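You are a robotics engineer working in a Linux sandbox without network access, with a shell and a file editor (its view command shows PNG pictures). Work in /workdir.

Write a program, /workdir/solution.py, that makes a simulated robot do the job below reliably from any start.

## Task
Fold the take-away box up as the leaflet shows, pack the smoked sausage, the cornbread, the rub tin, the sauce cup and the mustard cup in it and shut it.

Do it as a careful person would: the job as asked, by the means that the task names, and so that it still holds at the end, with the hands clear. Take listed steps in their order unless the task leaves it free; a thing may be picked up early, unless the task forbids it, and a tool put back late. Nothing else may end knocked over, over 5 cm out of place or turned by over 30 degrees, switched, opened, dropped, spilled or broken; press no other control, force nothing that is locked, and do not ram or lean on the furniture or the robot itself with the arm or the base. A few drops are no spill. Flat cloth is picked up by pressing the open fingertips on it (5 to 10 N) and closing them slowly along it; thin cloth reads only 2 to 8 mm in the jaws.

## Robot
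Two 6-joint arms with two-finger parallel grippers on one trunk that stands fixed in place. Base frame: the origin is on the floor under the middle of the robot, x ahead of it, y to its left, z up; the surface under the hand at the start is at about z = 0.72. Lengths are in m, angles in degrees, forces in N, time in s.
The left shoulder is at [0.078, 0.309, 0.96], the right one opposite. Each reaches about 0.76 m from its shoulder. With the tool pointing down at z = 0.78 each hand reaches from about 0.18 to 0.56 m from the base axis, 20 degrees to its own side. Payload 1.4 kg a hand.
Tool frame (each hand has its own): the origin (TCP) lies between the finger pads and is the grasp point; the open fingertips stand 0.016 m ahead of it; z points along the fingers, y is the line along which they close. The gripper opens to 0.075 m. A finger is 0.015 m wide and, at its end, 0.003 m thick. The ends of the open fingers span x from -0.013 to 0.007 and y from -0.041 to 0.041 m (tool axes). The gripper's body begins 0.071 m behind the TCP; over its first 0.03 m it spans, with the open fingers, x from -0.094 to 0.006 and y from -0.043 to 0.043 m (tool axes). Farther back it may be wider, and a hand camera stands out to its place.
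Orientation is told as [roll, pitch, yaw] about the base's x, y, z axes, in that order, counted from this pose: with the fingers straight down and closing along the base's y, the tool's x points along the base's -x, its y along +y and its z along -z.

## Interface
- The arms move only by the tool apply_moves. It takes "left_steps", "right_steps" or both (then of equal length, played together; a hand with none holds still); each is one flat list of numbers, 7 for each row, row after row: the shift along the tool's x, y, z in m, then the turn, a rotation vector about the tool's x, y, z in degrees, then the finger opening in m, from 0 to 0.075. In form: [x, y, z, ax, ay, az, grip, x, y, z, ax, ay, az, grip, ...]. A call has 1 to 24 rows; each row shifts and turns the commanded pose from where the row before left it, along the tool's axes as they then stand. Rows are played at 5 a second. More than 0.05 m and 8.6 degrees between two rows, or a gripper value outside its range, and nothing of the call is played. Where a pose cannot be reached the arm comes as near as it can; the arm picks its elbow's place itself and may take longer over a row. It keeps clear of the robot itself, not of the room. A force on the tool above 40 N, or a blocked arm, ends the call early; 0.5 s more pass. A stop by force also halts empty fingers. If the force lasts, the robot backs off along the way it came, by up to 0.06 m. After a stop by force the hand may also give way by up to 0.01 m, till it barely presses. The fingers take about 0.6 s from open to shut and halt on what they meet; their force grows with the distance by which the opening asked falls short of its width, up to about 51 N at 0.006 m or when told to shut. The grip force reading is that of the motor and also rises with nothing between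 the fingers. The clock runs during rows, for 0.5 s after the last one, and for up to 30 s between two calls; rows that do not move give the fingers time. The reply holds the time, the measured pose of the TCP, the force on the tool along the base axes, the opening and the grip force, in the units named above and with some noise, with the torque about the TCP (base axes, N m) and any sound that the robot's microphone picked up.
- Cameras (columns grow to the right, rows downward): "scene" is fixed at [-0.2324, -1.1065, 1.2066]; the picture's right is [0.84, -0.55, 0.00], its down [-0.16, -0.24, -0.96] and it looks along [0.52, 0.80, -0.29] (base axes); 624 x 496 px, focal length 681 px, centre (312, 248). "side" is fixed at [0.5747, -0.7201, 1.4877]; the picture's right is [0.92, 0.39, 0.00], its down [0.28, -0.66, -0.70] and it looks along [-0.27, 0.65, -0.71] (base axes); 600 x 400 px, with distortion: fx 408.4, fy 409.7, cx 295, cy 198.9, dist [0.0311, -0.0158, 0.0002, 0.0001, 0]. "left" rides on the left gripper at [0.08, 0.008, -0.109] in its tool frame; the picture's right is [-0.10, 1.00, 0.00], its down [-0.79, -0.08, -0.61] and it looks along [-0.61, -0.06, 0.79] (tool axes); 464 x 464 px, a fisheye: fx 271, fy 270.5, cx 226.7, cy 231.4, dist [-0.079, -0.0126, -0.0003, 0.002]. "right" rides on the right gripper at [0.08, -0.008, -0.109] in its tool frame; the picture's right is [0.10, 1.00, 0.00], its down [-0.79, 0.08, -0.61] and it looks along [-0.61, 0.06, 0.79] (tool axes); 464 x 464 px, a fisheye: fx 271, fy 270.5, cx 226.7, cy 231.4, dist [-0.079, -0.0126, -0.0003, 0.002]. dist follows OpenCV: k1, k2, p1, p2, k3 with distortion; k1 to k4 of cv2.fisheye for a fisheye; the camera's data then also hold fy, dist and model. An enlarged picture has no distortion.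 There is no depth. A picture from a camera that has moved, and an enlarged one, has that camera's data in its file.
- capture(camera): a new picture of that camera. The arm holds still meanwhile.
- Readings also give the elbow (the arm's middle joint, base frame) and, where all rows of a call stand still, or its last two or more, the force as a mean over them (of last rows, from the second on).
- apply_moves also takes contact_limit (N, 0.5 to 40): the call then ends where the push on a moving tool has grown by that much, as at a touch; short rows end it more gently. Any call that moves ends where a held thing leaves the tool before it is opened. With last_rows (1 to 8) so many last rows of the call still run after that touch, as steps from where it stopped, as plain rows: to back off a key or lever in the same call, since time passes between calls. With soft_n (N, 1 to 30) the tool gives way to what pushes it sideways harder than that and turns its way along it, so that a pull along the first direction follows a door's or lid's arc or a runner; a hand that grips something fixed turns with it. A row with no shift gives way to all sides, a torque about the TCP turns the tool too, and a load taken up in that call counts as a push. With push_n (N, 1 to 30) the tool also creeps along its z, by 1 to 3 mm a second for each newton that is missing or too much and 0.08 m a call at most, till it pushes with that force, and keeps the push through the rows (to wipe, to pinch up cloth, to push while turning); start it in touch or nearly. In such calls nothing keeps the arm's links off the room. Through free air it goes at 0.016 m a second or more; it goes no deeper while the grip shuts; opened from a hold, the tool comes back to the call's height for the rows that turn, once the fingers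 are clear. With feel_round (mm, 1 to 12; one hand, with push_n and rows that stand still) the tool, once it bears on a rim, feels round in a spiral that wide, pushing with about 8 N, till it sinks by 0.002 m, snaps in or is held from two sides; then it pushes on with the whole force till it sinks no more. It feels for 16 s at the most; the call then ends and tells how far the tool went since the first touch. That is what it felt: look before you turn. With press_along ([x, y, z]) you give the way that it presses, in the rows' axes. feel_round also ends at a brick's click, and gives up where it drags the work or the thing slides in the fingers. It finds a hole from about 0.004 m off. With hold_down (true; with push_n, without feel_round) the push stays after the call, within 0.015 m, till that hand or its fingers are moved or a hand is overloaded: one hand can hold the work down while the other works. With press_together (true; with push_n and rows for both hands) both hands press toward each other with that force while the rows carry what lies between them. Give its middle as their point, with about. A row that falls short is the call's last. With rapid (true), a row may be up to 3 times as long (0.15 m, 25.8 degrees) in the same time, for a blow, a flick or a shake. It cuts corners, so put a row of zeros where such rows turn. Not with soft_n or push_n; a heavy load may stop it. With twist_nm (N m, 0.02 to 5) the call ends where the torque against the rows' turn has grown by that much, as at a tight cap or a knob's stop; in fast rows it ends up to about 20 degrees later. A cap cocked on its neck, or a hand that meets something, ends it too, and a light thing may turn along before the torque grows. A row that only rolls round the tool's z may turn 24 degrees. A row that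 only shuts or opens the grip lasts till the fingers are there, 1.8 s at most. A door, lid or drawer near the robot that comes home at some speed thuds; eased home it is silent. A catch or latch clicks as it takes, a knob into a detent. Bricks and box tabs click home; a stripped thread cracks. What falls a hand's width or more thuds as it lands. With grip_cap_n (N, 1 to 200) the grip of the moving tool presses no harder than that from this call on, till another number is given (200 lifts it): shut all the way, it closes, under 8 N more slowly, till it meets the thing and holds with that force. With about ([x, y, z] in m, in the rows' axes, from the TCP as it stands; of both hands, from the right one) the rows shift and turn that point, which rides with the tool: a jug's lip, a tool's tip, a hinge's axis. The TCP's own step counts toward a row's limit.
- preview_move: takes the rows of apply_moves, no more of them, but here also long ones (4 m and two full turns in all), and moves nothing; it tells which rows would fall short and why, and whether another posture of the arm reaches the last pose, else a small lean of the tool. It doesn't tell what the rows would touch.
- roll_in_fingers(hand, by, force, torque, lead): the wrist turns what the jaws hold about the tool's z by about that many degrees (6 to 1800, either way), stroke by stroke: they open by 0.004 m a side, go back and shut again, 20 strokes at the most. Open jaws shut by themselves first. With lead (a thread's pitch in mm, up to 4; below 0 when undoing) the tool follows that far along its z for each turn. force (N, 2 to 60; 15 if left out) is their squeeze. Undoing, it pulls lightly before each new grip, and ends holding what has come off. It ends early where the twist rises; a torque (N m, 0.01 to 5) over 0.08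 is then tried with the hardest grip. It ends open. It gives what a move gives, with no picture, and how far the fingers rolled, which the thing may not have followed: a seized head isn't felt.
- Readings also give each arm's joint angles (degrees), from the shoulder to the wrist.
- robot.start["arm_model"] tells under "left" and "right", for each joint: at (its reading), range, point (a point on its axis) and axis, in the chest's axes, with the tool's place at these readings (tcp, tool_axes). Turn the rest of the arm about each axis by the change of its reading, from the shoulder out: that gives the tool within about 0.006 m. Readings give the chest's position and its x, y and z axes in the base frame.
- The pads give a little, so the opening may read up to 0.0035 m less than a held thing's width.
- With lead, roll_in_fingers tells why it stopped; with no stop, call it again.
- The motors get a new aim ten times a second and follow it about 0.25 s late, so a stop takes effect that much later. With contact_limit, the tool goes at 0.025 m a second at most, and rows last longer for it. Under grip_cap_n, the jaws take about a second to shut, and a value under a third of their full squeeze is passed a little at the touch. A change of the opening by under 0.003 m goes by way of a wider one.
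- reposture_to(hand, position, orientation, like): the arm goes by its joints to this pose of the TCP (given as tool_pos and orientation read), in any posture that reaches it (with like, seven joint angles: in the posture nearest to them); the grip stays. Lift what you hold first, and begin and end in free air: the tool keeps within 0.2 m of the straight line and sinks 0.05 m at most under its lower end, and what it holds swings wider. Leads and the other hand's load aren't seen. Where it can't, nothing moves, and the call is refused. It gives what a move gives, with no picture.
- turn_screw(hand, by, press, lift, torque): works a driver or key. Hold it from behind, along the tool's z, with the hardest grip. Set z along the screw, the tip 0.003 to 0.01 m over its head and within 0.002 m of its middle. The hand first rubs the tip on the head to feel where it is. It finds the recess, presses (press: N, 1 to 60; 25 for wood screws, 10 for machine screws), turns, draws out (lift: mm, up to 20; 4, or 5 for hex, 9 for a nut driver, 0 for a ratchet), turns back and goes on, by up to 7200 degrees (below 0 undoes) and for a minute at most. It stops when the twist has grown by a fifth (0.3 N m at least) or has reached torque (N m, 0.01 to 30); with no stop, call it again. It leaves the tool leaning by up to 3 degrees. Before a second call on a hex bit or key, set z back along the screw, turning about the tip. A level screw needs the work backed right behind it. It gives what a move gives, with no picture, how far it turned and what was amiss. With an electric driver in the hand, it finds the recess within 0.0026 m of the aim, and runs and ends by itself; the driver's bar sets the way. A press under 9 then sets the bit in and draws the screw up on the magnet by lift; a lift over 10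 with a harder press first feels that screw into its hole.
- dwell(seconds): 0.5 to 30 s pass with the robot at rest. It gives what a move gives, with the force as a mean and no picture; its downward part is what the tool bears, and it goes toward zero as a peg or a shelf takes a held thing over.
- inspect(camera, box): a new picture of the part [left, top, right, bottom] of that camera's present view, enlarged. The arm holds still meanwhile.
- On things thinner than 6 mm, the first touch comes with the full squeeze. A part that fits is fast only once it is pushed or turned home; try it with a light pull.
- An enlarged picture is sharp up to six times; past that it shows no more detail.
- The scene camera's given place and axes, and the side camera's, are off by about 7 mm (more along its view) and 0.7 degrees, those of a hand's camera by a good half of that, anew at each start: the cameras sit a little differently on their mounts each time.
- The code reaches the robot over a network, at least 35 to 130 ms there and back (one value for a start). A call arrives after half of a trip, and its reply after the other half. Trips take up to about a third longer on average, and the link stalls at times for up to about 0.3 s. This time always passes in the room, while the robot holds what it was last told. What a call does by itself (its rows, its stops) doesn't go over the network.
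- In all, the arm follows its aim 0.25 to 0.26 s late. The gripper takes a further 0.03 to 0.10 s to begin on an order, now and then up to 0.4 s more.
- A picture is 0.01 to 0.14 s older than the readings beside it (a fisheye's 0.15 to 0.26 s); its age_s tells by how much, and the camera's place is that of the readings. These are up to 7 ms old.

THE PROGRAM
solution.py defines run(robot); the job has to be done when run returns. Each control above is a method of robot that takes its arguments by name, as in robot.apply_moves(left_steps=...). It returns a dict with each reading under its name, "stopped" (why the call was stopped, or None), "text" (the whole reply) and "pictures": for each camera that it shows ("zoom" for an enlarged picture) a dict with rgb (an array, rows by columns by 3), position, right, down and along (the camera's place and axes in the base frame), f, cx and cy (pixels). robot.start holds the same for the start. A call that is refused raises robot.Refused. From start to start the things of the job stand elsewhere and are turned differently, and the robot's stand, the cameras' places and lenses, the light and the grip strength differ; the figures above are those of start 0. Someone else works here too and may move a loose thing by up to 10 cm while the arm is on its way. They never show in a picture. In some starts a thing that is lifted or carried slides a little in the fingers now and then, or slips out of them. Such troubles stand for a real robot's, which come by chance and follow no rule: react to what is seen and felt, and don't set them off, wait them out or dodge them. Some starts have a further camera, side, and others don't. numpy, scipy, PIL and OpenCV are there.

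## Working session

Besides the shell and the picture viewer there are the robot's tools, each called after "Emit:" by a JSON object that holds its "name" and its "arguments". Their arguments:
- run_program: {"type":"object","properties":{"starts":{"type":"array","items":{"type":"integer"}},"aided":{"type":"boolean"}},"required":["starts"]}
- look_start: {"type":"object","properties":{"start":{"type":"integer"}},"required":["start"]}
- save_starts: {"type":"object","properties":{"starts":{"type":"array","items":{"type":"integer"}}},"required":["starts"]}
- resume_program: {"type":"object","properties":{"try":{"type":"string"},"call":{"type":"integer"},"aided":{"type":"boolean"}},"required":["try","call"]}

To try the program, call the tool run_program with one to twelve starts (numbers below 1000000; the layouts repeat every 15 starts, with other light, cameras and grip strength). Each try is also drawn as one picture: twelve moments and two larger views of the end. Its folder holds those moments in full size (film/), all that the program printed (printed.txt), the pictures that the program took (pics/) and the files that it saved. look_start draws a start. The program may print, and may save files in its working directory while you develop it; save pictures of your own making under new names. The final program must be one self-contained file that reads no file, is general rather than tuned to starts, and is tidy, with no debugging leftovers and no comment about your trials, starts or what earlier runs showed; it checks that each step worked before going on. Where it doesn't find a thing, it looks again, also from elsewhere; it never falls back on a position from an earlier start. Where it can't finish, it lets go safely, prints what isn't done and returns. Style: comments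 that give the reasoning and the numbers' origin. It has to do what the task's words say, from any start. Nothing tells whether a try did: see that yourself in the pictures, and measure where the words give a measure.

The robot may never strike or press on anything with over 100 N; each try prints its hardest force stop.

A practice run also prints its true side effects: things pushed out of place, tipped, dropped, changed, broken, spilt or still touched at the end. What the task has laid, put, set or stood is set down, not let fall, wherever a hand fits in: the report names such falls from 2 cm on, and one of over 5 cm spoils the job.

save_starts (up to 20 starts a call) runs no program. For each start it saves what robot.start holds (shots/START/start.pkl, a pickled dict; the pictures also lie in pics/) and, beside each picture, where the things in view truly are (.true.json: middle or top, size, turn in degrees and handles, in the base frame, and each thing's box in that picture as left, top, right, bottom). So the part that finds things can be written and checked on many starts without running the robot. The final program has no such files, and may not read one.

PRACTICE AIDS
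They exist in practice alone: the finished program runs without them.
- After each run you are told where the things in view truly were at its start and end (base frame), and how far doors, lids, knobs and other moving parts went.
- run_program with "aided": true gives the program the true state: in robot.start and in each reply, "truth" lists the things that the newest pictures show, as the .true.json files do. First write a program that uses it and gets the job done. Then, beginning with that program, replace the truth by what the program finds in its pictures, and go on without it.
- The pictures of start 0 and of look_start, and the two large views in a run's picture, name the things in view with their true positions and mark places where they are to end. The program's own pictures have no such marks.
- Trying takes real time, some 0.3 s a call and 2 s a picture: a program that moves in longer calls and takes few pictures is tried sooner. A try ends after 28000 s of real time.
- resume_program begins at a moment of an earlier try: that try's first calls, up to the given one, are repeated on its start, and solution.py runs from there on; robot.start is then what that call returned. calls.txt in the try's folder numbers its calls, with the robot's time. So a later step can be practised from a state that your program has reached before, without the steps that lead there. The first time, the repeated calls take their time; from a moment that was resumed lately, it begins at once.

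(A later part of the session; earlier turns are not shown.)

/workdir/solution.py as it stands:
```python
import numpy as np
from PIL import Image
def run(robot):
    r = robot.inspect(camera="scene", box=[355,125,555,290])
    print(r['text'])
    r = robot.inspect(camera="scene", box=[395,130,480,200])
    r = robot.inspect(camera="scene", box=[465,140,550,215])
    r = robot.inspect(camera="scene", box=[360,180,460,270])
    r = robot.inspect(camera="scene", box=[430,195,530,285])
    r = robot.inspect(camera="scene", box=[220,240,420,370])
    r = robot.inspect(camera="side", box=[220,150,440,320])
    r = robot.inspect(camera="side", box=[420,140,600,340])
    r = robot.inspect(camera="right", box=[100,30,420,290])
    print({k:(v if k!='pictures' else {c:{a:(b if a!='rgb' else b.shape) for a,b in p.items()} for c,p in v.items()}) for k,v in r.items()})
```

Emit:
{"name": "run_program", "arguments": {"starts": [0], "aided": true}}

```text
start 0: the program ran to its end; ended at 1 s after 9 calls; force stops 0; side effects: none; picture: runs/002_start0/film.png
truly, at the start (base frame, m): take-away box middle [0.472, 0.021, 0.721], turned 153.0 degrees; smoked sausage middle [0.554, 0.41, 0.739], turned 106.0 degrees; take-away box inside top [0.472, 0.02, 0.723], turned 153.0 degrees; cornbread middle [0.587, 0.294, 0.741], turned 16.0 degrees; rub tin middle [0.291, -0.408, 0.739], turned 91.0 degrees; sauce cup middle [0.461, -0.406, 0.742], turned 91.0 degrees; mustard cup middle [0.376, -0.407, 0.742], turned 91.0 degrees; take-away box lid middle [0.371, -0.181, 0.721], turned to 0.0 degrees (shut 90.0, open 0.0); take-away box lid flap middle [0.323, -0.276, 0.721], turned to 0.0 degrees (shut 90.0, open 0.0); take-away box right lid wing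 middle [0.264, -0.131, 0.721], turned to 0.0 degrees (shut 90.0, open 0.0); take-away box left lid wing middle [0.474, -0.237, 0.721], turned to 0.0 degrees (shut 90.0, open 0.0); take-away box back wall middle [0.42, -0.082, 0.721], turned to -0.0 degrees (shut 90.0, open 0.0); take-away box right back ear middle [0.306, -0.024, 0.721], turned to 0.0 degrees (shut 90.0, open 0.0); sauce board middle [0.376, -0.407, 0.724], turned 91.0 degrees; take-away box left back ear middle [0.535, -0.139, 0.721], turned to 0.0 degrees (shut 90.0, open 0.0); serving board middle [0.566, 0.366, 0.725], turned 16.0 degrees
truly, at the end (base frame, m): take-away box middle [0.472, 0.021, 0.721], turned 153.0 degrees; smoked sausage middle [0.554, 0.41, 0.739], turned 106.0 degrees; take-away box inside top [0.472, 0.02, 0.723], turned 153.0 degrees; cornbread middle [0.587, 0.294, 0.741], turned 16.0 degrees; rub tin middle [0.291, -0.408, 0.739], turned 91.0 degrees; sauce cup middle [0.461, -0.406, 0.742], turned 91.0 degrees; mustard cup middle [0.376, -0.407, 0.742], turned 91.0 degrees; take-away box lid middle [0.371, -0.181, 0.721], turned to 0.0 degrees (shut 90.0, open 0.0); take-away box lid flap middle [0.323, -0.276, 0.721], turned to 0.0 degrees (shut 90.0, open 0.0); take-away box right lid wing middle [0.264, -0.131, 0.721], turned to 0.0 degrees (shut 90.0, open 0.0); take-away box left lid wing middle [0.474, -0.237, 0.721], turned to 0.0 degrees (shut 90.0, open 0.0); take-away box back wall middle [0.42, -0.082, 0.721], turned to -0.0 degrees (shut 90.0, open 0.0); take-away box right back ear middle [0.306, -0.024, 0.721], turned to 0.0 degrees (shut 90.0, open 0.0); sauce board middle [0.376, -0.407, 0.724], turned 91.0 degrees; take-away box left back ear middle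 [0.535, -0.139, 0.721], turned to 0.0 degrees (shut 90.0, open 0.0); serving board middle [0.566, 0.366, 0.725], turned 16.0 degrees
truly, parts that move: take-away box lid turns from 90 (shut) to 0 (open) degrees: 0 at the start, 0 to 0 on the way, 0 at the end; take-away box lid flap turns from 90 (shut) to 0 (open) degrees: 0 at the start, 0 to 0 on the way, 0 at the end; take-away box right lid wing turns from 90 (shut) to 0 (open) degrees: 0 at the start, 0 to 0 on the way, 0 at the end; take-away box left lid wing turns from 90 (shut) to 0 (open) degrees: 0 at the start, 0 to 0 on the way, 0 at the end; take-away box back wall turns from 90 (shut) to 0 (open) degrees: -0 at the start, -0 to -0 on the way, -0 at the end; take-away box right back ear turns from 90 (shut) to 0 (open) degrees: 0 at the start, 0 to 0 on the way, 0 at the end; take-away box left back ear turns from 90 (shut) to 0 (open) degrees: 0 at the start, 0 to 0 on the way, 0 at the end
755]}, {'name': 'rub tin', 'centre': [0.291, -0.408, 0.739], 'size': [0.049, 0.049, 0.022], 'yaw': 91.0, 'tilt': 0, 'foot_top_z': [0.728, 0.75]}, {'name': 'sauce cup', 'centre': [0.461, -0.406, 0.742], 'size': [0.044, 0.044, 0.028], 'yaw': 91.0, 'tilt': 0, 'foot_top_z': [0.728, 0.756]}, {'name': 'mustard cup', 'centre': [0.376, -0.407, 0.742], 'size': [0.044, 0.044, 0.028], 'yaw': 91.0, 'tilt': 0, 'foot_top_z': [0.728, 0.756]}, {'name': 'take-away box lid', 'centre': [0.371, -0.181, 0.721], 'moves': 'turns', 'axis': [-0.89, 0.45, 0.0], 'pivot': [0.409, -0.106, 0.721], 'now': 0.0, 'shut_open': [90.0, 0.0]}, {'name': 'take-away box lid flap', 'centre': [0.323, -0.276, 0.721], 'handles': [[0.316, -0.289, 0.721]], 'moves': 'turns', 'axis': [-0.89, 0.45, 0.0], 'pivot': [0.333, -0.256, 0.721], 'now': 0.0, 'shut_open':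 [90.0, 0.0]}, {'name': 'take-away box right lid wing', 'centre': [0.264, -0.131, 0.721], 'handles': [[0.244, -0.135, 0.721]], 'moves': 'turns', 'axis': [0.45, 0.89, 0.0], 'pivot': [0.284, -0.137, 0.721], 'now': 0.0, 'shut_open': [90.0, 0.0]}, {'name': 'take-away box left lid wing', 'centre': [0.474, -0.237, 0.721], 'handles': [[0.483, -0.255, 0.721]], 'moves': 'turns', 'axis': [-0.45, -0.89, 0.0], 'pivot': [0.457, -0.225, 0.721], 'now': 0.0, 'shut_open': [90.0, 0.0]}, {'name': 'take-away box back wall', 'centre': [0.42, -0.082, 0.721], 'moves': 'turns', 'axis': [-0.89, 0.45, 0.0], 'pivot': [0.432, -0.058, 0.721], 'now': -0.0, 'shut_open': [90.0, 0.0]}, {'name': 'take-away box right back ear', 'centre': [0.306, -0.024, 0.721], 'handles': [[0.3, -0.046, 0.721]], 'moves': 'turns', 'axis': [-0.89, 0.45, 0.0], 'pivot': [0.319, 0.003, 0.721], 'now': 0.0, 'shut_open': [90.0, 0.0]}, {'name': 'sauce board', 'centre': [0.376, -0.407, 0.724], 'size': [0.1, 0.25, 0.008], 'yaw': 91.0, 'tilt': 0, 'foot_top_z': [0.72, 0.728]}, {'name': 'take-away box left back ear', 'centre': [0.535, -0.139, 0.721], 'handles': [[0.515, -0.155, 0.721]], 'moves': 'turns', 'axis': [-0.89, 0.45, 0.0], 'pivot': [0.549, -0.113, 0.721], 'now': 0.0, 'shut_open': [90.0, 0.0]}, {'name': 'serving board', 'centre': [0.566, 0.366, 0.725], 'size': [0.1, 0.23, 0.01], 'yaw': 16.0, 'tilt': 0, 'foot_top_z': [0.72, 0.73]}], 'pictures': {'zoom': {'position': array([ 0.2573, -0.2154,  1.0396]), 'right': array([-0.1055,  0.9944,  0.0061]), 'down': array([0.7841, 0.0794, 0.6155]), 'along': array([ 0.6116,  0.0698, -0.7881]), 'f': 160.0, 'cx': 120.7, 'cy': 342.9, 'age_s': 0.204, 'rgb': (464, 464, 3)}}}
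```

```bash
cd /workdir; ls runs/002_start0 runs/002_start0/pics; cat runs/002_start0/calls.txt; head -c 1500 runs/002_start0/printed.txt; python3 -c "
from PIL import Image; import glob
for f in sorted(glob.glob('runs/002_start0/pics/*.png')): print(f, Image.open(f).size)"
```

```text
runs/002_start0:
calls.txt
film
film.png
pics
printed.txt
solution.py

runs/002_start0/pics:
000_left.json
000_left.png
000_right.json
000_right.png
000_scene.json
000_scene.png
000_side.json
000_side.png
001_zoom.json
001_zoom.png
002_zoom.json
002_zoom.png
003_zoom.json
003_zoom.png
004_zoom.json
004_zoom.png
005_zoom.json
005_zoom.png
006_zoom.json
006_zoom.png
007_zoom.json
007_zoom.png
008_zoom.json
008_zoom.png
009_zoom.json
009_zoom.png
1 0.1 s inspect
2 0.2 s inspect
3 0.3 s inspect
4 0.3 s inspect
5 0.4 s inspect
6 0.5 s inspect
7 0.6 s inspect
8 0.7 s inspect
9 0.8 s inspect
3.01 times; it has an f, cx and cy of its own
{'stopped': None, 'text': '0.59 times; it has an f, cx and cy of its own', '0.59 times; it has an f, cx and cy of its own': '', 'truth': [{'name': 'take-away box', 'centre': [0.472, 0.021, 0.721], 'size': [0.203, 0.178, 0.003], 'yaw': 153.0, 'tilt': 0, 'foot_top_z': [0.72, 0.723]}, {'name': 'smoked sausage', 'centre': [0.554, 0.41, 0.739], 'size': [0.1, 0.022, 0.022], 'yaw': 106.0, 'tilt': 0, 'foot_top_z': [0.728, 0.75]}, {'name': 'take-away box inside', 'top': [0.472, 0.02, 0.723], 'size': [0.176, 0.141], 'yaw': 153.0}, {'name': 'cornbread', 'centre': [0.587, 0.294, 0.741], 'size': [0.046, 0.046, 0.027], 'yaw': 16.0, 'tilt': 0, 'foot_top_z': [0.728, 0.755]}, {'name': 'rub tin', 'centre': [0.291, -0.408, 0.739], 'size': [0.049, 0.049, 0.022], 'yaw': 91.0, 'tilt': 0, 'foot_top_z': [0.728, 0.75]}, {'name': 'sauce cup', 'centre': [0.461, -0.406, 0.742], 'size': [0.044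, 0.044, 0.028], 'yaw': 91.0, 'tilt': 0, 'foot_top_z': [0.728, 0.756]}, {'name': 'mustard cup', 'centre': [0.376, -0.407, 0.742], 'size': [0.044, 0.044, 0.028], 'yaw': 91.0, 'tilt': 0, 'foot_top_z': [0.728, 0.756]}, {'name': 'take-away box lid', 'centre': [0.371, -0.181, 0.721], 'moves': 'turns', 'axis': [-0.89, 0.45, 0.0], 'pivot': [0.409, -0.106, 0.721], 'now': 0.0, 'shut_open': [90.0, 0.0]}, {'name': 'take-away box lid flap', 'centre': [0.323, -0.276, 0.721], 'handles': [[0.316, -0.289, 0.721]], 'moves': 'turns', 'axis': [-0.89, 0.45, 0.0], 'pivot': [0.333, -0.256, 0.runs/002_start0/pics/000_left.png (464, 464)
runs/002_start0/pics/000_right.png (464, 464)
runs/002_start0/pics/000_scene.png (624, 496)
runs/002_start0/pics/000_side.png (600, 400)
runs/002_start0/pics/001_zoom.png (624, 496)
runs/002_start0/pics/002_zoom.png (624, 496)
runs/002_start0/pics/003_zoom.png (624, 496)
runs/002_start0/pics/004_zoom.png (624, 496)
runs/002_start0/pics/005_zoom.png (624, 496)
runs/002_start0/pics/006_zoom.png (624, 496)
runs/002_start0/pics/007_zoom.png (600, 396)
runs/002_start0/pics/008_zoom.png (600, 396)
runs/002_start0/pics/009_zoom.png (464, 464)
```

View /workdir/runs/002_start0/pics/001_zoom.png

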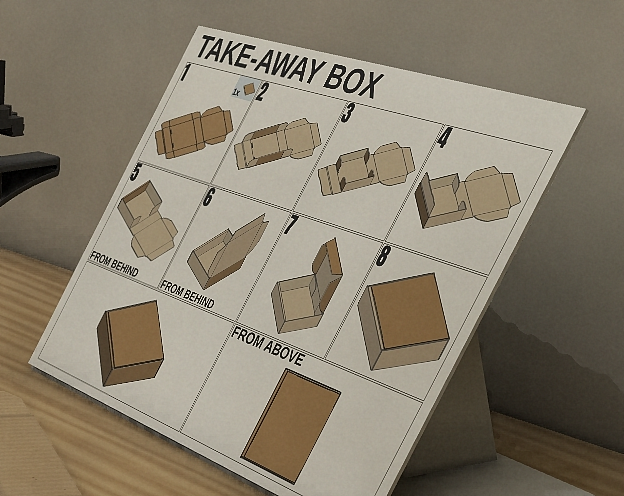

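View /workdir/runs/002_start0/pics/002_zoom.png

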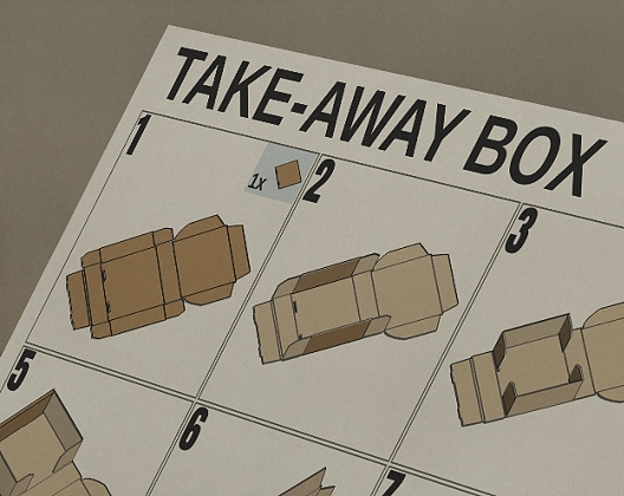

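View /workdir/runs/002_start0/pics/003_zoom.png

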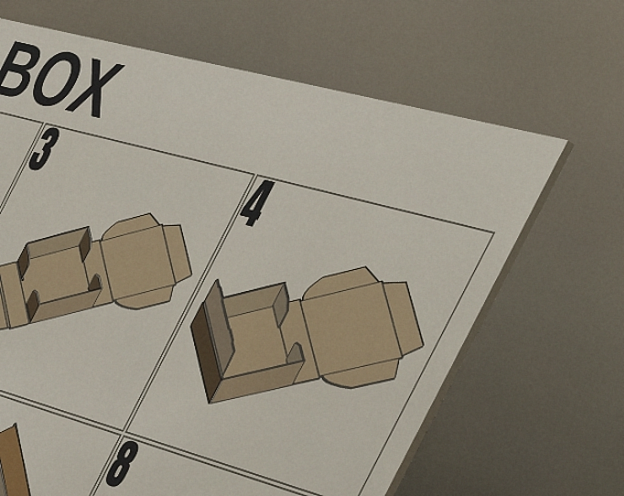

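View /workdir/runs/002_start0/pics/004_zoom.png

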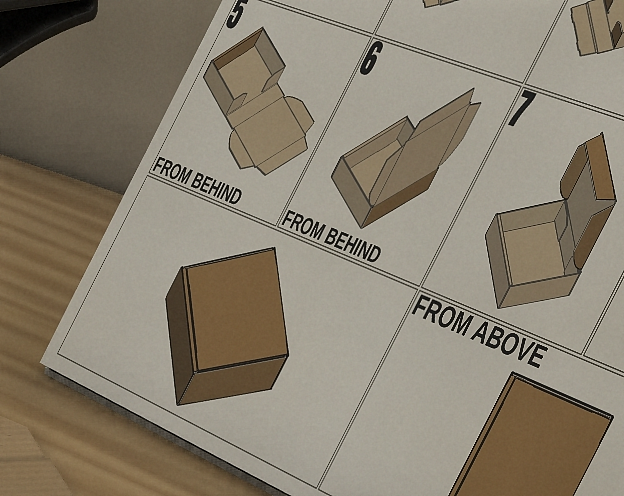

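View /workdir/runs/002_start0/pics/005_zoom.png

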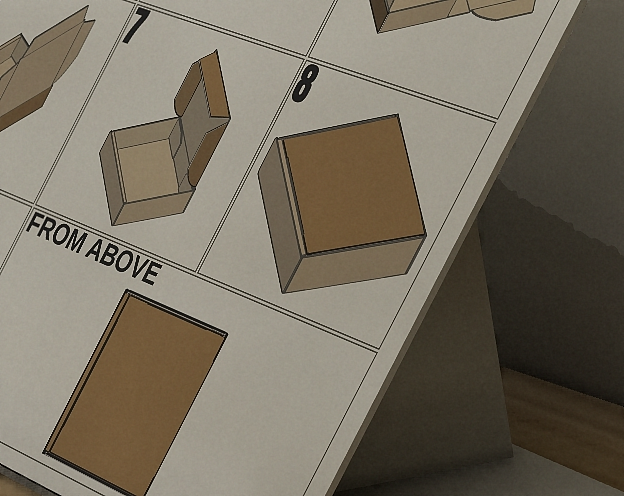

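View /workdir/runs/002_start0/pics/006_zoom.png

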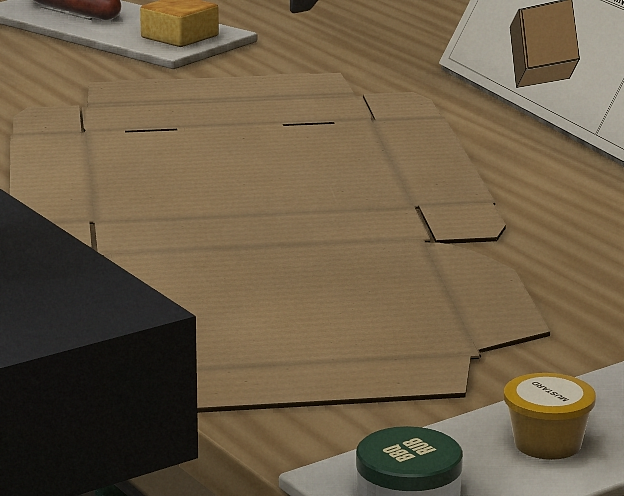

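View /workdir/runs/002_start0/pics/007_zoom.png

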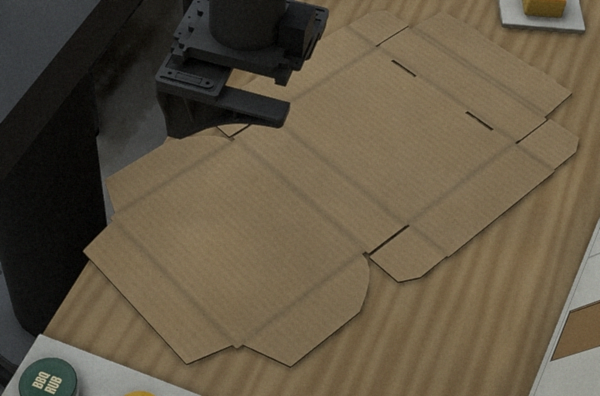

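```bash
cd /workdir; mkdir -p tmp; cat > mont.py <<'EOF'
import sys
from PIL import Image, ImageDraw
def mont(files, out, cols=3, w=None, labels=None):
    ims=[Image.open(f).convert('RGB') if isinstance(f,str) else Image.fromarray(f) for f in files]
    if w: ims=[i.resize((w,int(i.height*w/i.width)),Image.LANCZOS) for i in ims]
    W=max(i.width for i in ims); H=max(i.height for i in ims)
    rows=(len(ims)+cols-1)//cols
    M=Image.new('RGB',(W*cols,H*rows))
    for k,i in enumerate(ims):
        d=ImageDraw.Draw(i); d.text((3,3),labels[k] if labels else (files[k][-22:] if isinstance(files[k],str) else str(k)),fill=(255,255,0))
        M.paste(i,((k%cols)*W,(k//cols)*H))
    M.save(out)
if __name__=='__main__':
    mont(sys.argv[4:],sys.argv[1],int(sys.argv[2]),int(sys.argv[3]))
EOF
python3 mont.py tmp/side.png 4 500 $(for i in $(seq 0 14); do echo shots/$i/pics/000_side.png; done); python3 mont.py tmp/scene.png 4 500 $(for i in $(seq 0 14); do echo shots/$i/pics/000_scene.png; done)
```

```text
(no output)
```

View /workdir/tmp/side.png

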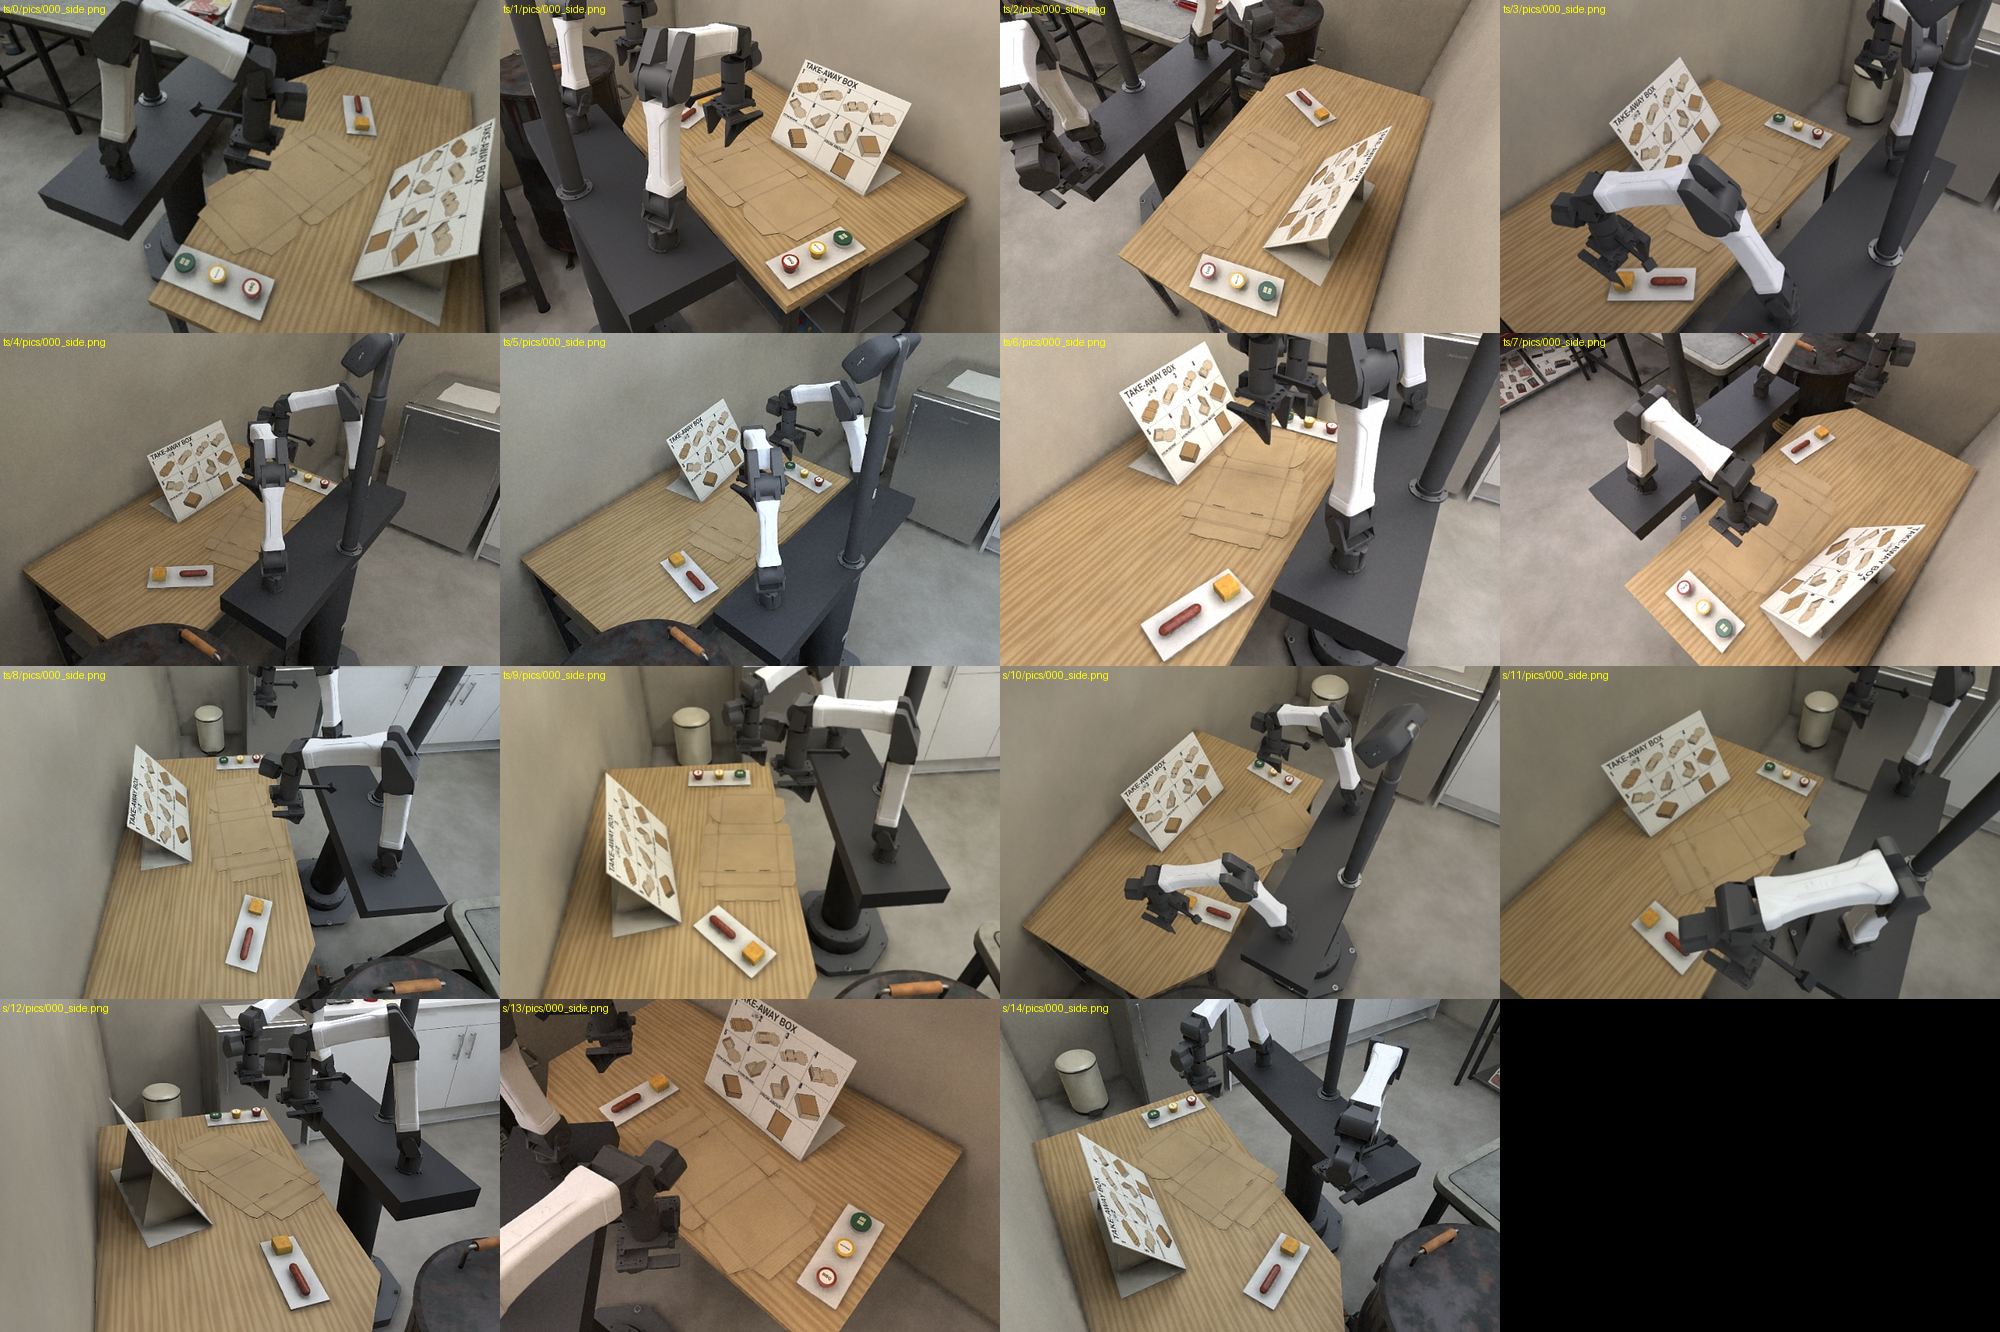

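View /workdir/tmp/scene.png

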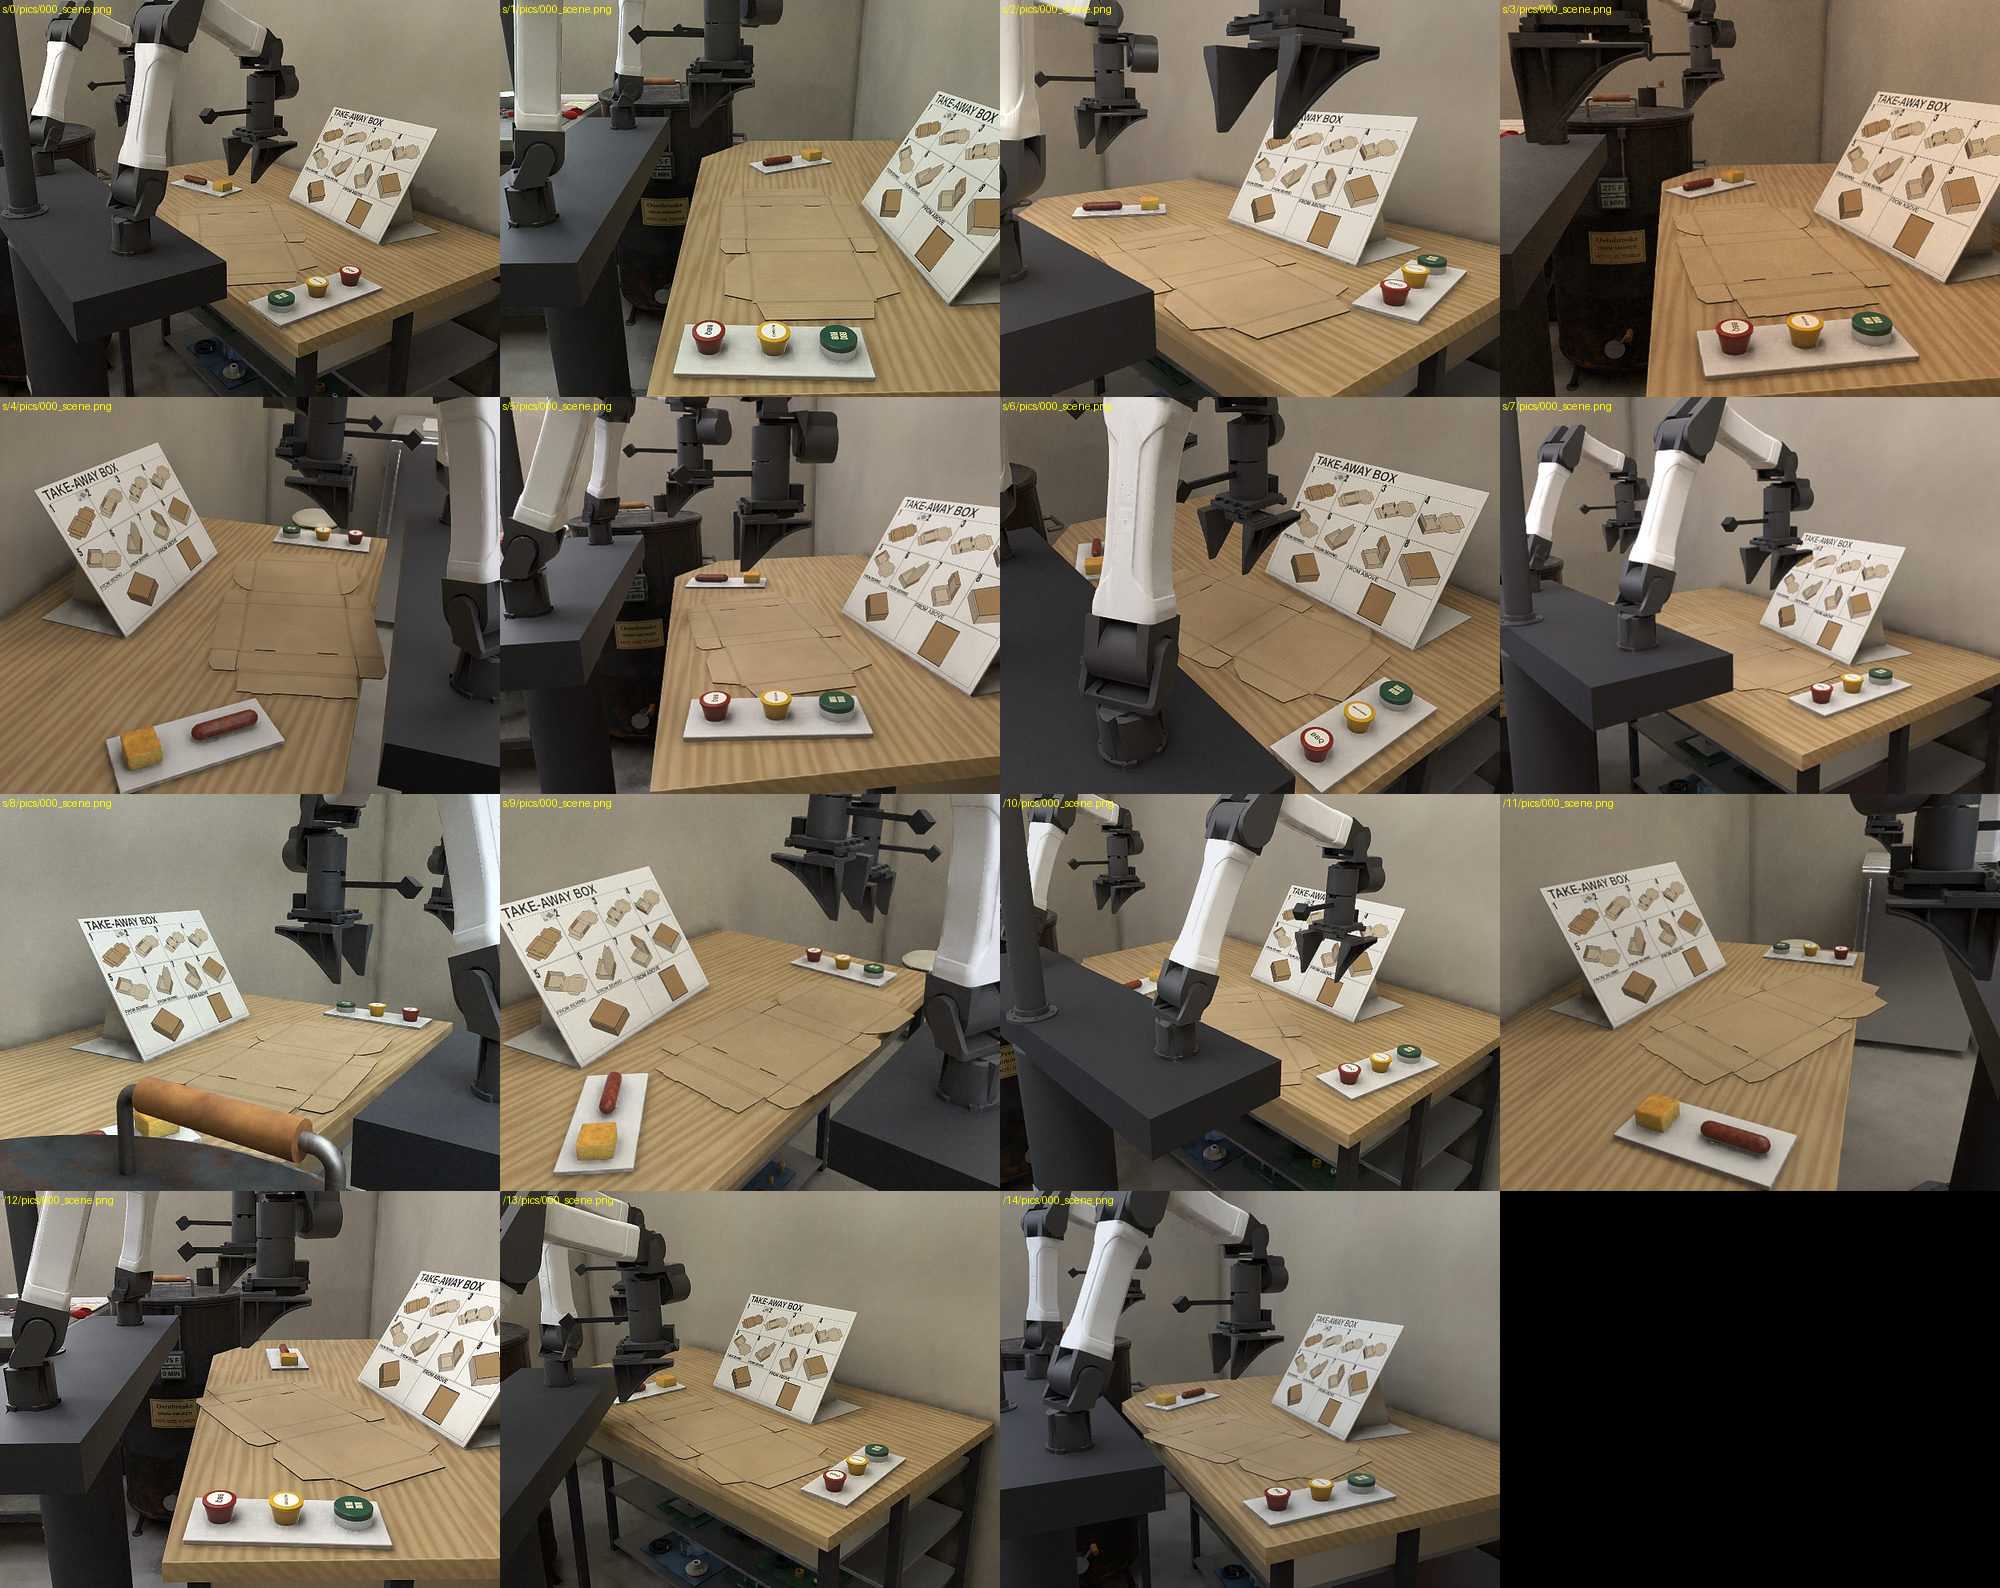

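```bash
cd /workdir; pip list 2>/dev/null | head -40; which gcc g++ cc; cat > tmp/a.py <<'EOF'
import json,glob,numpy as np,pickle
names={}
for s in range(15):
    th={}
    for f in glob.glob(f'shots/{s}/pics/*.true.json'):
        for t in json.load(open(f))['things']:
            th[t['name']]=t
    b=th['take-away box']; c=np.array(b['centre']); 
    ax=[t['axis'] for n,t in th.items() if n.endswith('box lid') or n.endswith('back wall')]
    y=np.radians(b['yaw']); R=np.array([[np.cos(y),-np.sin(y),0],[np.sin(y),np.cos(y),0],[0,0,1]])
    for n,t in th.items():
        if 'pivot' in t:
            names.setdefault(n,[]).append(np.r_[R.T@(np.array(t['pivot'])-c),R.T@np.array(t['axis']),R.T@(np.array(t['centre'])-c), R.T@(np.array(t.get('handles',[c])[0])-c),t['shut_open']])
        else: names.setdefault(n,[])
np.set_printoptions(precision=4,suppress=True,linewidth=200)
for n,v in names.items():
    print(n,len(v), np.mean(v,0) if v else '')
for s in range(15):
    d=pickle.load(open(f'shots/{s}/start.pkl','rb'))
    print(s,d['left_tool_pos'],d['left_orientation'],d['right_tool_pos'],d['right_orientation'],d['chest position'],d['arm_model']['left']['point'][0],d['arm_model']['right']['point'][0],[ (c,p['rgb'].shape[:2],round(p['f'])) for c,p in d['pictures'].items()])
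EOF
python3 tmp/a.py
```

```text
take-away box 0 
smoked sausage 0 
take-away box inside 0 
cornbread 0 
rub tin 0 
sauce cup 0 
mustard cup 0 
take-away box lid 12 [-0.0003  0.1421  0.      1.     -0.0008  0.     -0.0001  0.2263  0.      0.      0.      0.     90.      0.    ]
take-away box lid flap 11 [ 0.0003  0.3101  0.      1.0006 -0.0026  0.      0.0004  0.3324  0.      0.0003  0.3472  0.     90.      0.    ]
take-away box right lid wing 11 [ 0.0968  0.2263  0.      0.0002 -1.0003  0.      0.1175  0.2298  0.      0.1338  0.2424  0.     90.      0.    ]
take-away box left lid wing 8 [-0.0969  0.2265  0.      0.0023  1.0005  0.     -0.1176  0.2298  0.     -0.1337  0.2422  0.     90.      0.    ]
take-away box back wall 12 [ 0.      0.0891  0.      1.0004  0.0004  0.     -0.      0.1158  0.      0.      0.      0.     90.      0.    ]
take-away box right back ear 12 [ 0.1286  0.0859  0.      0.9999  0.0012  0.      0.1279  0.1152  0.      0.1237  0.1378  0.     90.      0.    ]
sauce board 0 
take-away box left back ear 3 [-0.129   0.0848  0.      0.9997  0.0022  0.     -0.1283  0.1142  0.     -0.1179  0.1373  0.     90.      0.    ]
serving board 0 
take-away box right side 11 [ 0.1015 -0.      0.     -0.0003 -1.0002  0.      0.1283  0.      0.      0.      0.      0.     90.      0.    ]
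take-away box right front ear 10 [ 0.1289 -0.0856  0.     -1.0004  0.0006  0.      0.128  -0.1149  0.      0.1237 -0.1376  0.     90.      0.    ]
take-away box wall top 5 [ 0.0004 -0.142   0.     -0.9986 -0.0043  0.      0.0004 -0.1454  0.      0.      0.      0.     90.      0.    ]
take-away box inner wall 4 [-0.0001 -0.1489  0.     -0.9977 -0.005   0.      0.0001 -0.175   0.      0.0002 -0.1932  0.     90.      0.    ]
take-away box front wall 6 [-0.0002 -0.0889  0.     -0.9996 -0.0026  0.     -0.     -0.1159  0.      0.      0.      0.     90.      0.    ]
take-away box left front ear 3 [-0.129  -0.0853  0.     -0.9978 -0.0004  0.     -0.1283 -0.1146  0.     -0.1178 -0.1373  0.     90.      0.    ]
smoker lid 1 [ -0.194    1.2177   0.145   -0.9925   0.1219   0.      -0.224    0.9655   0.151   -0.2456   0.7979   0.213    0.     102.    ]
take-away box left side 1 [-0.101  -0.0006  0.     -0.001   1.0017  0.     -0.1285 -0.0001  0.      0.      0.      0.     90.      0.    ]
0 [0.3573, 0.4841, 0.9325] [0.9, -0.8, 0.8] [0.3374, -0.2055, 0.9304] [0.3, -0.2, 0.5] [0.0001, -0.0002, 0.9599] [0.06, 0.3, -0.0409] [0.06, -0.3, -0.0409] [('scene', (496, 624), 681), ('right', (464, 464), 271), ('left', (464, 464), 271), ('side', (400, 600), 408)]
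1 [0.2805, 0.4313, 0.9747] [0.2, 1.2, 0.8] [0.2925, -0.159, 0.9883] [0.7, 0.1, 0.8] [-0.0002, 0.0, 0.9599] [0.06, 0.3, -0.0409] [0.06, -0.3, -0.0409] [('scene', (496, 624), 593), ('right', (464, 464), 271), ('left', (464, 464), 271), ('side', (400, 600), 529)]
2 [0.3694, 0.1405, 0.9311] [0.4, -0.5, -0.8] [0.2351, -0.4847, 1.014] [-0.5, 0.0, -0.6] [0.0002, -0.0001, 0.96] [0.06, 0.3, -0.0409] [0.06, -0.3, -0.0409] [('scene', (496, 624), 643), ('right', (464, 464), 271), ('left', (464, 464), 271), ('side', (400, 600), 369)]
3 [0.3681, 0.4568, 0.9383] [0.5, -0.8, 1.0] [0.2233, -0.5071, 1.0109] [-0.2, 0.2, -0.7] [0.0, 0.0001, 0.96] [0.06, 0.3, -0.0409] [0.06, -0.3, -0.0409] [('scene', (496, 624), 681), ('right', (464, 464), 271), ('left', (464, 464), 271), ('side', (400, 600), 529)]
4 [0.2665, 0.0446, 0.9745] [-0.8, 0.2, -0.8] [0.3413, -0.1976, 0.9506] [0.7, 0.0, 0.4] [-0.0, 0.0001, 0.96] [0.06, 0.3, -0.0409] [0.06, -0.3, -0.0409] [('scene', (496, 624), 644), ('right', (464, 464), 271), ('left', (464, 464), 271), ('side', (400, 600), 529)]
5 [0.2666, 0.0523, 0.9736] [-0.5, -0.1, -1.0] [0.3864, -0.3051, 0.9311] [0.9, -0.4, 1.3] [0.0, -0.0001, 0.9601] [0.06, 0.3, -0.0409] [0.06, -0.3, -0.0409] [('scene', (496, 624), 573), ('right', (464, 464), 271), ('left', (464, 464), 271), ('side', (400, 600), 529)]
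6 [0.2979, 0.1494, 1.0051] [-0.7, 0.3, -0.6] [0.3152, -0.1049, 0.9314] [0.8, 0.0, 0.8] [0.0, 0.0001, 0.9601] [0.06, 0.3, -0.0409] [0.06, -0.3, -0.0409] [('scene', (496, 624), 618), ('right', (464, 464), 271), ('left', (464, 464), 271), ('side', (400, 600), 442)]
7 [0.3712, 0.4513, 0.9327] [0.3, -0.7, 0.7] [0.3766, -0.2435, 0.9305] [-0.9, -0.3, 0.4] [-0.0001, -0.0001, 0.96] [0.06, 0.3, -0.0409] [0.06, -0.3, -0.0409] [('scene', (496, 624), 681), ('right', (464, 464), 271), ('left', (464, 464), 271), ('side', (400, 600), 355)]
8 [0.3162, 0.1029, 0.9313] [-0.6, -0.1, -0.8] [0.2993, -0.5517, 0.9319] [-0.9, -0.4, -0.9] [-0.0, -0.0, 0.96] [0.06, 0.3, -0.0409] [0.06, -0.3, -0.0409] [('scene', (496, 624), 681), ('right', (464, 464), 271), ('left', (464, 464), 271), ('side', (400, 600), 314)]
9 [0.2842, 0.1814, 1.0206] [0.4, -0.7, -0.4] [0.3685, -0.1381, 0.9312] [0.7, 0.1, 0.8] [-0.0001, 0.0001, 0.9601] [0.06, 0.3, -0.0409] [0.06, -0.3, -0.0409] [('scene', (496, 624), 681), ('right', (464, 464), 271), ('left', (464, 464), 271), ('side', (400, 600), 502)]
10 [0.3699, 0.4651, 0.9337] [1.1, -0.8, 0.9] [0.382, -0.3228, 0.9308] [0.2, -0.1, 1.1] [0.0001, 0.0, 0.96] [0.06, 0.3, -0.0409] [0.06, -0.3, -0.0409] [('scene', (496, 624), 681), ('right', (464, 464), 271), ('left', (464, 464), 271), ('side', (400, 600), 529)]
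11 [0.2334, 0.4947, 1.0046] [0.5, 0.4, 0.6] [0.2883, -0.4273, 0.9933] [-0.5, 0.3, -0.8] [0.0001, 0.0001, 0.9599] [0.06, 0.3, -0.0409] [0.06, -0.3, -0.0409] [('scene', (496, 624), 590), ('right', (464, 464), 271), ('left', (464, 464), 271), ('side', (400, 600), 350)]
12 [0.3025, 0.1456, 0.9718] [0.3, -0.7, -0.5] [0.351, -0.1779, 0.9304] [0.6, 0.0, 0.7] [0.0002, 0.0, 0.9602] [0.06, 0.3, -0.0409] [0.06, -0.3, -0.0409] [('scene', (496, 624), 626), ('right', (464, 464), 271), ('left', (464, 464), 271), ('side', (400, 600), 529)]
13 [0.1564, 0.5344, 0.967] [-0.2, 0.2, 0.9] [0.2654, 0.0518, 0.9326] [0.4, -0.2, 1.2] [0.0001, 0.0001, 0.96] [0.06, 0.3, -0.0409] [0.06, -0.3, -0.0409] [('scene', (496, 624), 681), ('right', (464, 464), 271), ('left', (464, 464), 271), ('side', (400, 600), 473)]
14 [0.2579, 0.4631, 0.9849] [-0.3, 1.3, 0.6] [0.36, -0.1598, 0.9313] [0.8, -0.1, 0.8] [0.0, 0.0001, 0.96] [0.06, 0.3, -0.0409] [0.06, -0.3, -0.0409] [('scene', (496, 624), 681), ('right', (464, 464), 271), ('left', (464, 464), 271), ('side', (400, 600), 477)]which: no gcc in (/usr/local/sbin:/usr/local/bin:/usr/sbin:/usr/bin:/sbin:/bin)
which: no g++ in (/usr/local/sbin:/usr/local/bin:/usr/sbin:/usr/bin:/sbin:/bin)
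which: no cc in (/usr/local/sbin:/usr/local/bin:/usr/sbin:/usr/bin:/sbin:/bin)
```

```bash
cd /workdir; mkdir -p src
cat > src/base.py <<'EOF'
import numpy as np
from scipy.spatial.transform import Rotation as Rot

DOWN = np.diag([-1.0, 1.0, -1.0])

def rv(v):
    return Rot.from_rotvec(v).as_matrix()

def logm(R):
    return Rot.from_matrix(R).as_rotvec()

def pose(p, R):
    T = np.eye(4); T[:3, :3] = R; T[:3, 3] = p
    return T

def rpy(o):
    return Rot.from_euler('xyz', o, degrees=True).as_matrix() @ DOWN

def inv(T):
    return pose(-T[:3, :3].T @ T[:3, 3], T[:3, :3].T)

class Kin:
    def __init__(s, start, side):
        m = start['arm_model'][side]
        k = [0, 1, 3, 4, 5, 6]
        s.at = np.radians(np.array(m['at'])[k])
        s.lim = np.radians(np.array(m['range'])[k])
        s.pt = np.array(m['point'])[k] + np.array(start['chest position'])
        s.ax = np.array(m['axis'])[k]
        s.ax /= np.linalg.norm(s.ax, axis=1)[:, None]
        s.T0 = pose(np.array(m['tcp']) + start['chest position'], Rot.from_matrix(np.array(m['tool_axes']).T).as_matrix())
        s.K = np.array([[[0, -a[2], a[1]], [a[2], 0, -a[0]], [-a[1], a[0], 0]] for a in s.ax])
        s.K2 = s.K @ s.K
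    def fk(s, q, full=False):
        d = q - s.at
        Rs = np.eye(3) + np.sin(d)[:, None, None] * s.K + (1 - np.cos(d))[:, None, None] * s.K2
        R = np.eye(3); p = np.zeros(3); P = np.zeros((6, 3)); A = np.zeros((6, 3))
        for i in range(6):
            P[i] = R @ s.pt[i] + p; A[i] = R @ s.ax[i]
            R = R @ Rs[i]; p = P[i] - R @ s.pt[i]
        T = pose(R @ s.T0[:3, 3] + p, R @ s.T0[:3, :3])
        if not full: return T
        J = np.vstack([np.cross(A, T[:3, 3] - P).T, A.T])
        return T, J, P
    def ik(s, T, q, it=40):
        q = np.array(q, float)
        for _ in range(it):
            C, J, P = s.fk(q, True)
            e = np.r_[T[:3, 3] - C[:3, 3], 0.2 * logm(T[:3, :3] @ C[:3, :3].T)]
            n = np.linalg.norm(e)
            if n < 1e-5: break
            J[3:] *= 0.2
            dq = np.linalg.solve(J.T @ J + 1e-5 * np.eye(6), J.T @ e)
            dq *= min(1, 0.4 / np.abs(dq).max())
            q = np.clip(q + dq, s.lim[:, 0], s.lim[:, 1])
        return q, n
EOF
cat > t1.py <<'EOF'
import time
def meas(r,s): return pose(r[s+'_tool_pos'], rpy(r[s+'_orientation']))
def rows(A,B,g,n=None,v=0.03,w=7):
    D=inv(A)@B; w_=logm(D[:3,:3])
    n=n or max(1,int(np.ceil(max(np.linalg.norm(D[:3,3])/v,np.degrees(np.linalg.norm(w_))/w))))
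    out=[]; C=A
    for i in range(1,n+1):
        N=pose(A[:3,3]+(B[:3,3]-A[:3,3])*i/n, A[:3,:3]@rv(w_*i/n)); d=inv(C)@N; C=N
        out+= list(d[:3,3])+list(np.degrees(logm(d[:3,:3])))+[g]
    return [float(x) for x in out]
def run(robot):
    np.set_printoptions(precision=4,suppress=True,linewidth=200)
    r=robot.start; C=meas(r,'right'); k=Kin(r,'right')
    tg=[((0.40,-0.1,0.9),(0,0,0)),((0.40,-0.1,0.9),(0,0,0)),((0.40,-0.1,0.85),(0,0,0)),((0.40,-0.1,0.9),(0,0,0)),((0.50,-0.0,0.82),(0,0,30)),((0.50,-0.0,0.82),(0,0,30)),((0.35,-0.2,0.82),(0,0,-30)),((0.35,-0.2,0.82),(30,0,0)),((0.45,-0.1,0.82),(0,-30,0)),((0.45,-0.1,0.85),(0,0,0))]
    for i,(p,o) in enumerate(tg):
        T=pose(p,rpy(o)); t0=time.time()
        r=robot.apply_moves(right_steps=rows(C,T,0.075 if i<5 else 0.0)); C=T
        if i==0: print(r['text']); print(r.keys(), r['pictures'].keys())
        M=meas(r,'right'); q=np.radians(np.array(r['right_joint angles'])[[0,1,3,4,5,6]])
        print(i,'t',r['t'],'err',M[:3,3]-T[:3,3],np.degrees(logm(M[:3,:3]@T[:3,:3].T)),'fk',k.fk(q)[:3,3]-M[:3,3],'dq',np.degrees(q-k.ik(T,q)[0]),r['right_ft_force'],round(time.time()-t0,2))
    t0=time.time(); r=robot.capture(camera='right'); print(time.time()-t0, r['text'], r.keys())
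    t0=time.time(); r=robot.dwell(seconds=0.5); print(time.time()-t0, r['text'], r.keys())
    print(robot.preview_move(right_steps=[0,0,0.01,0,0,0,0])['text'])
    print([a for a in dir(robot) if not a.startswith('_')])
EOF
cat src/base.py t1.py > solution.py
```

```text
(no output)
```

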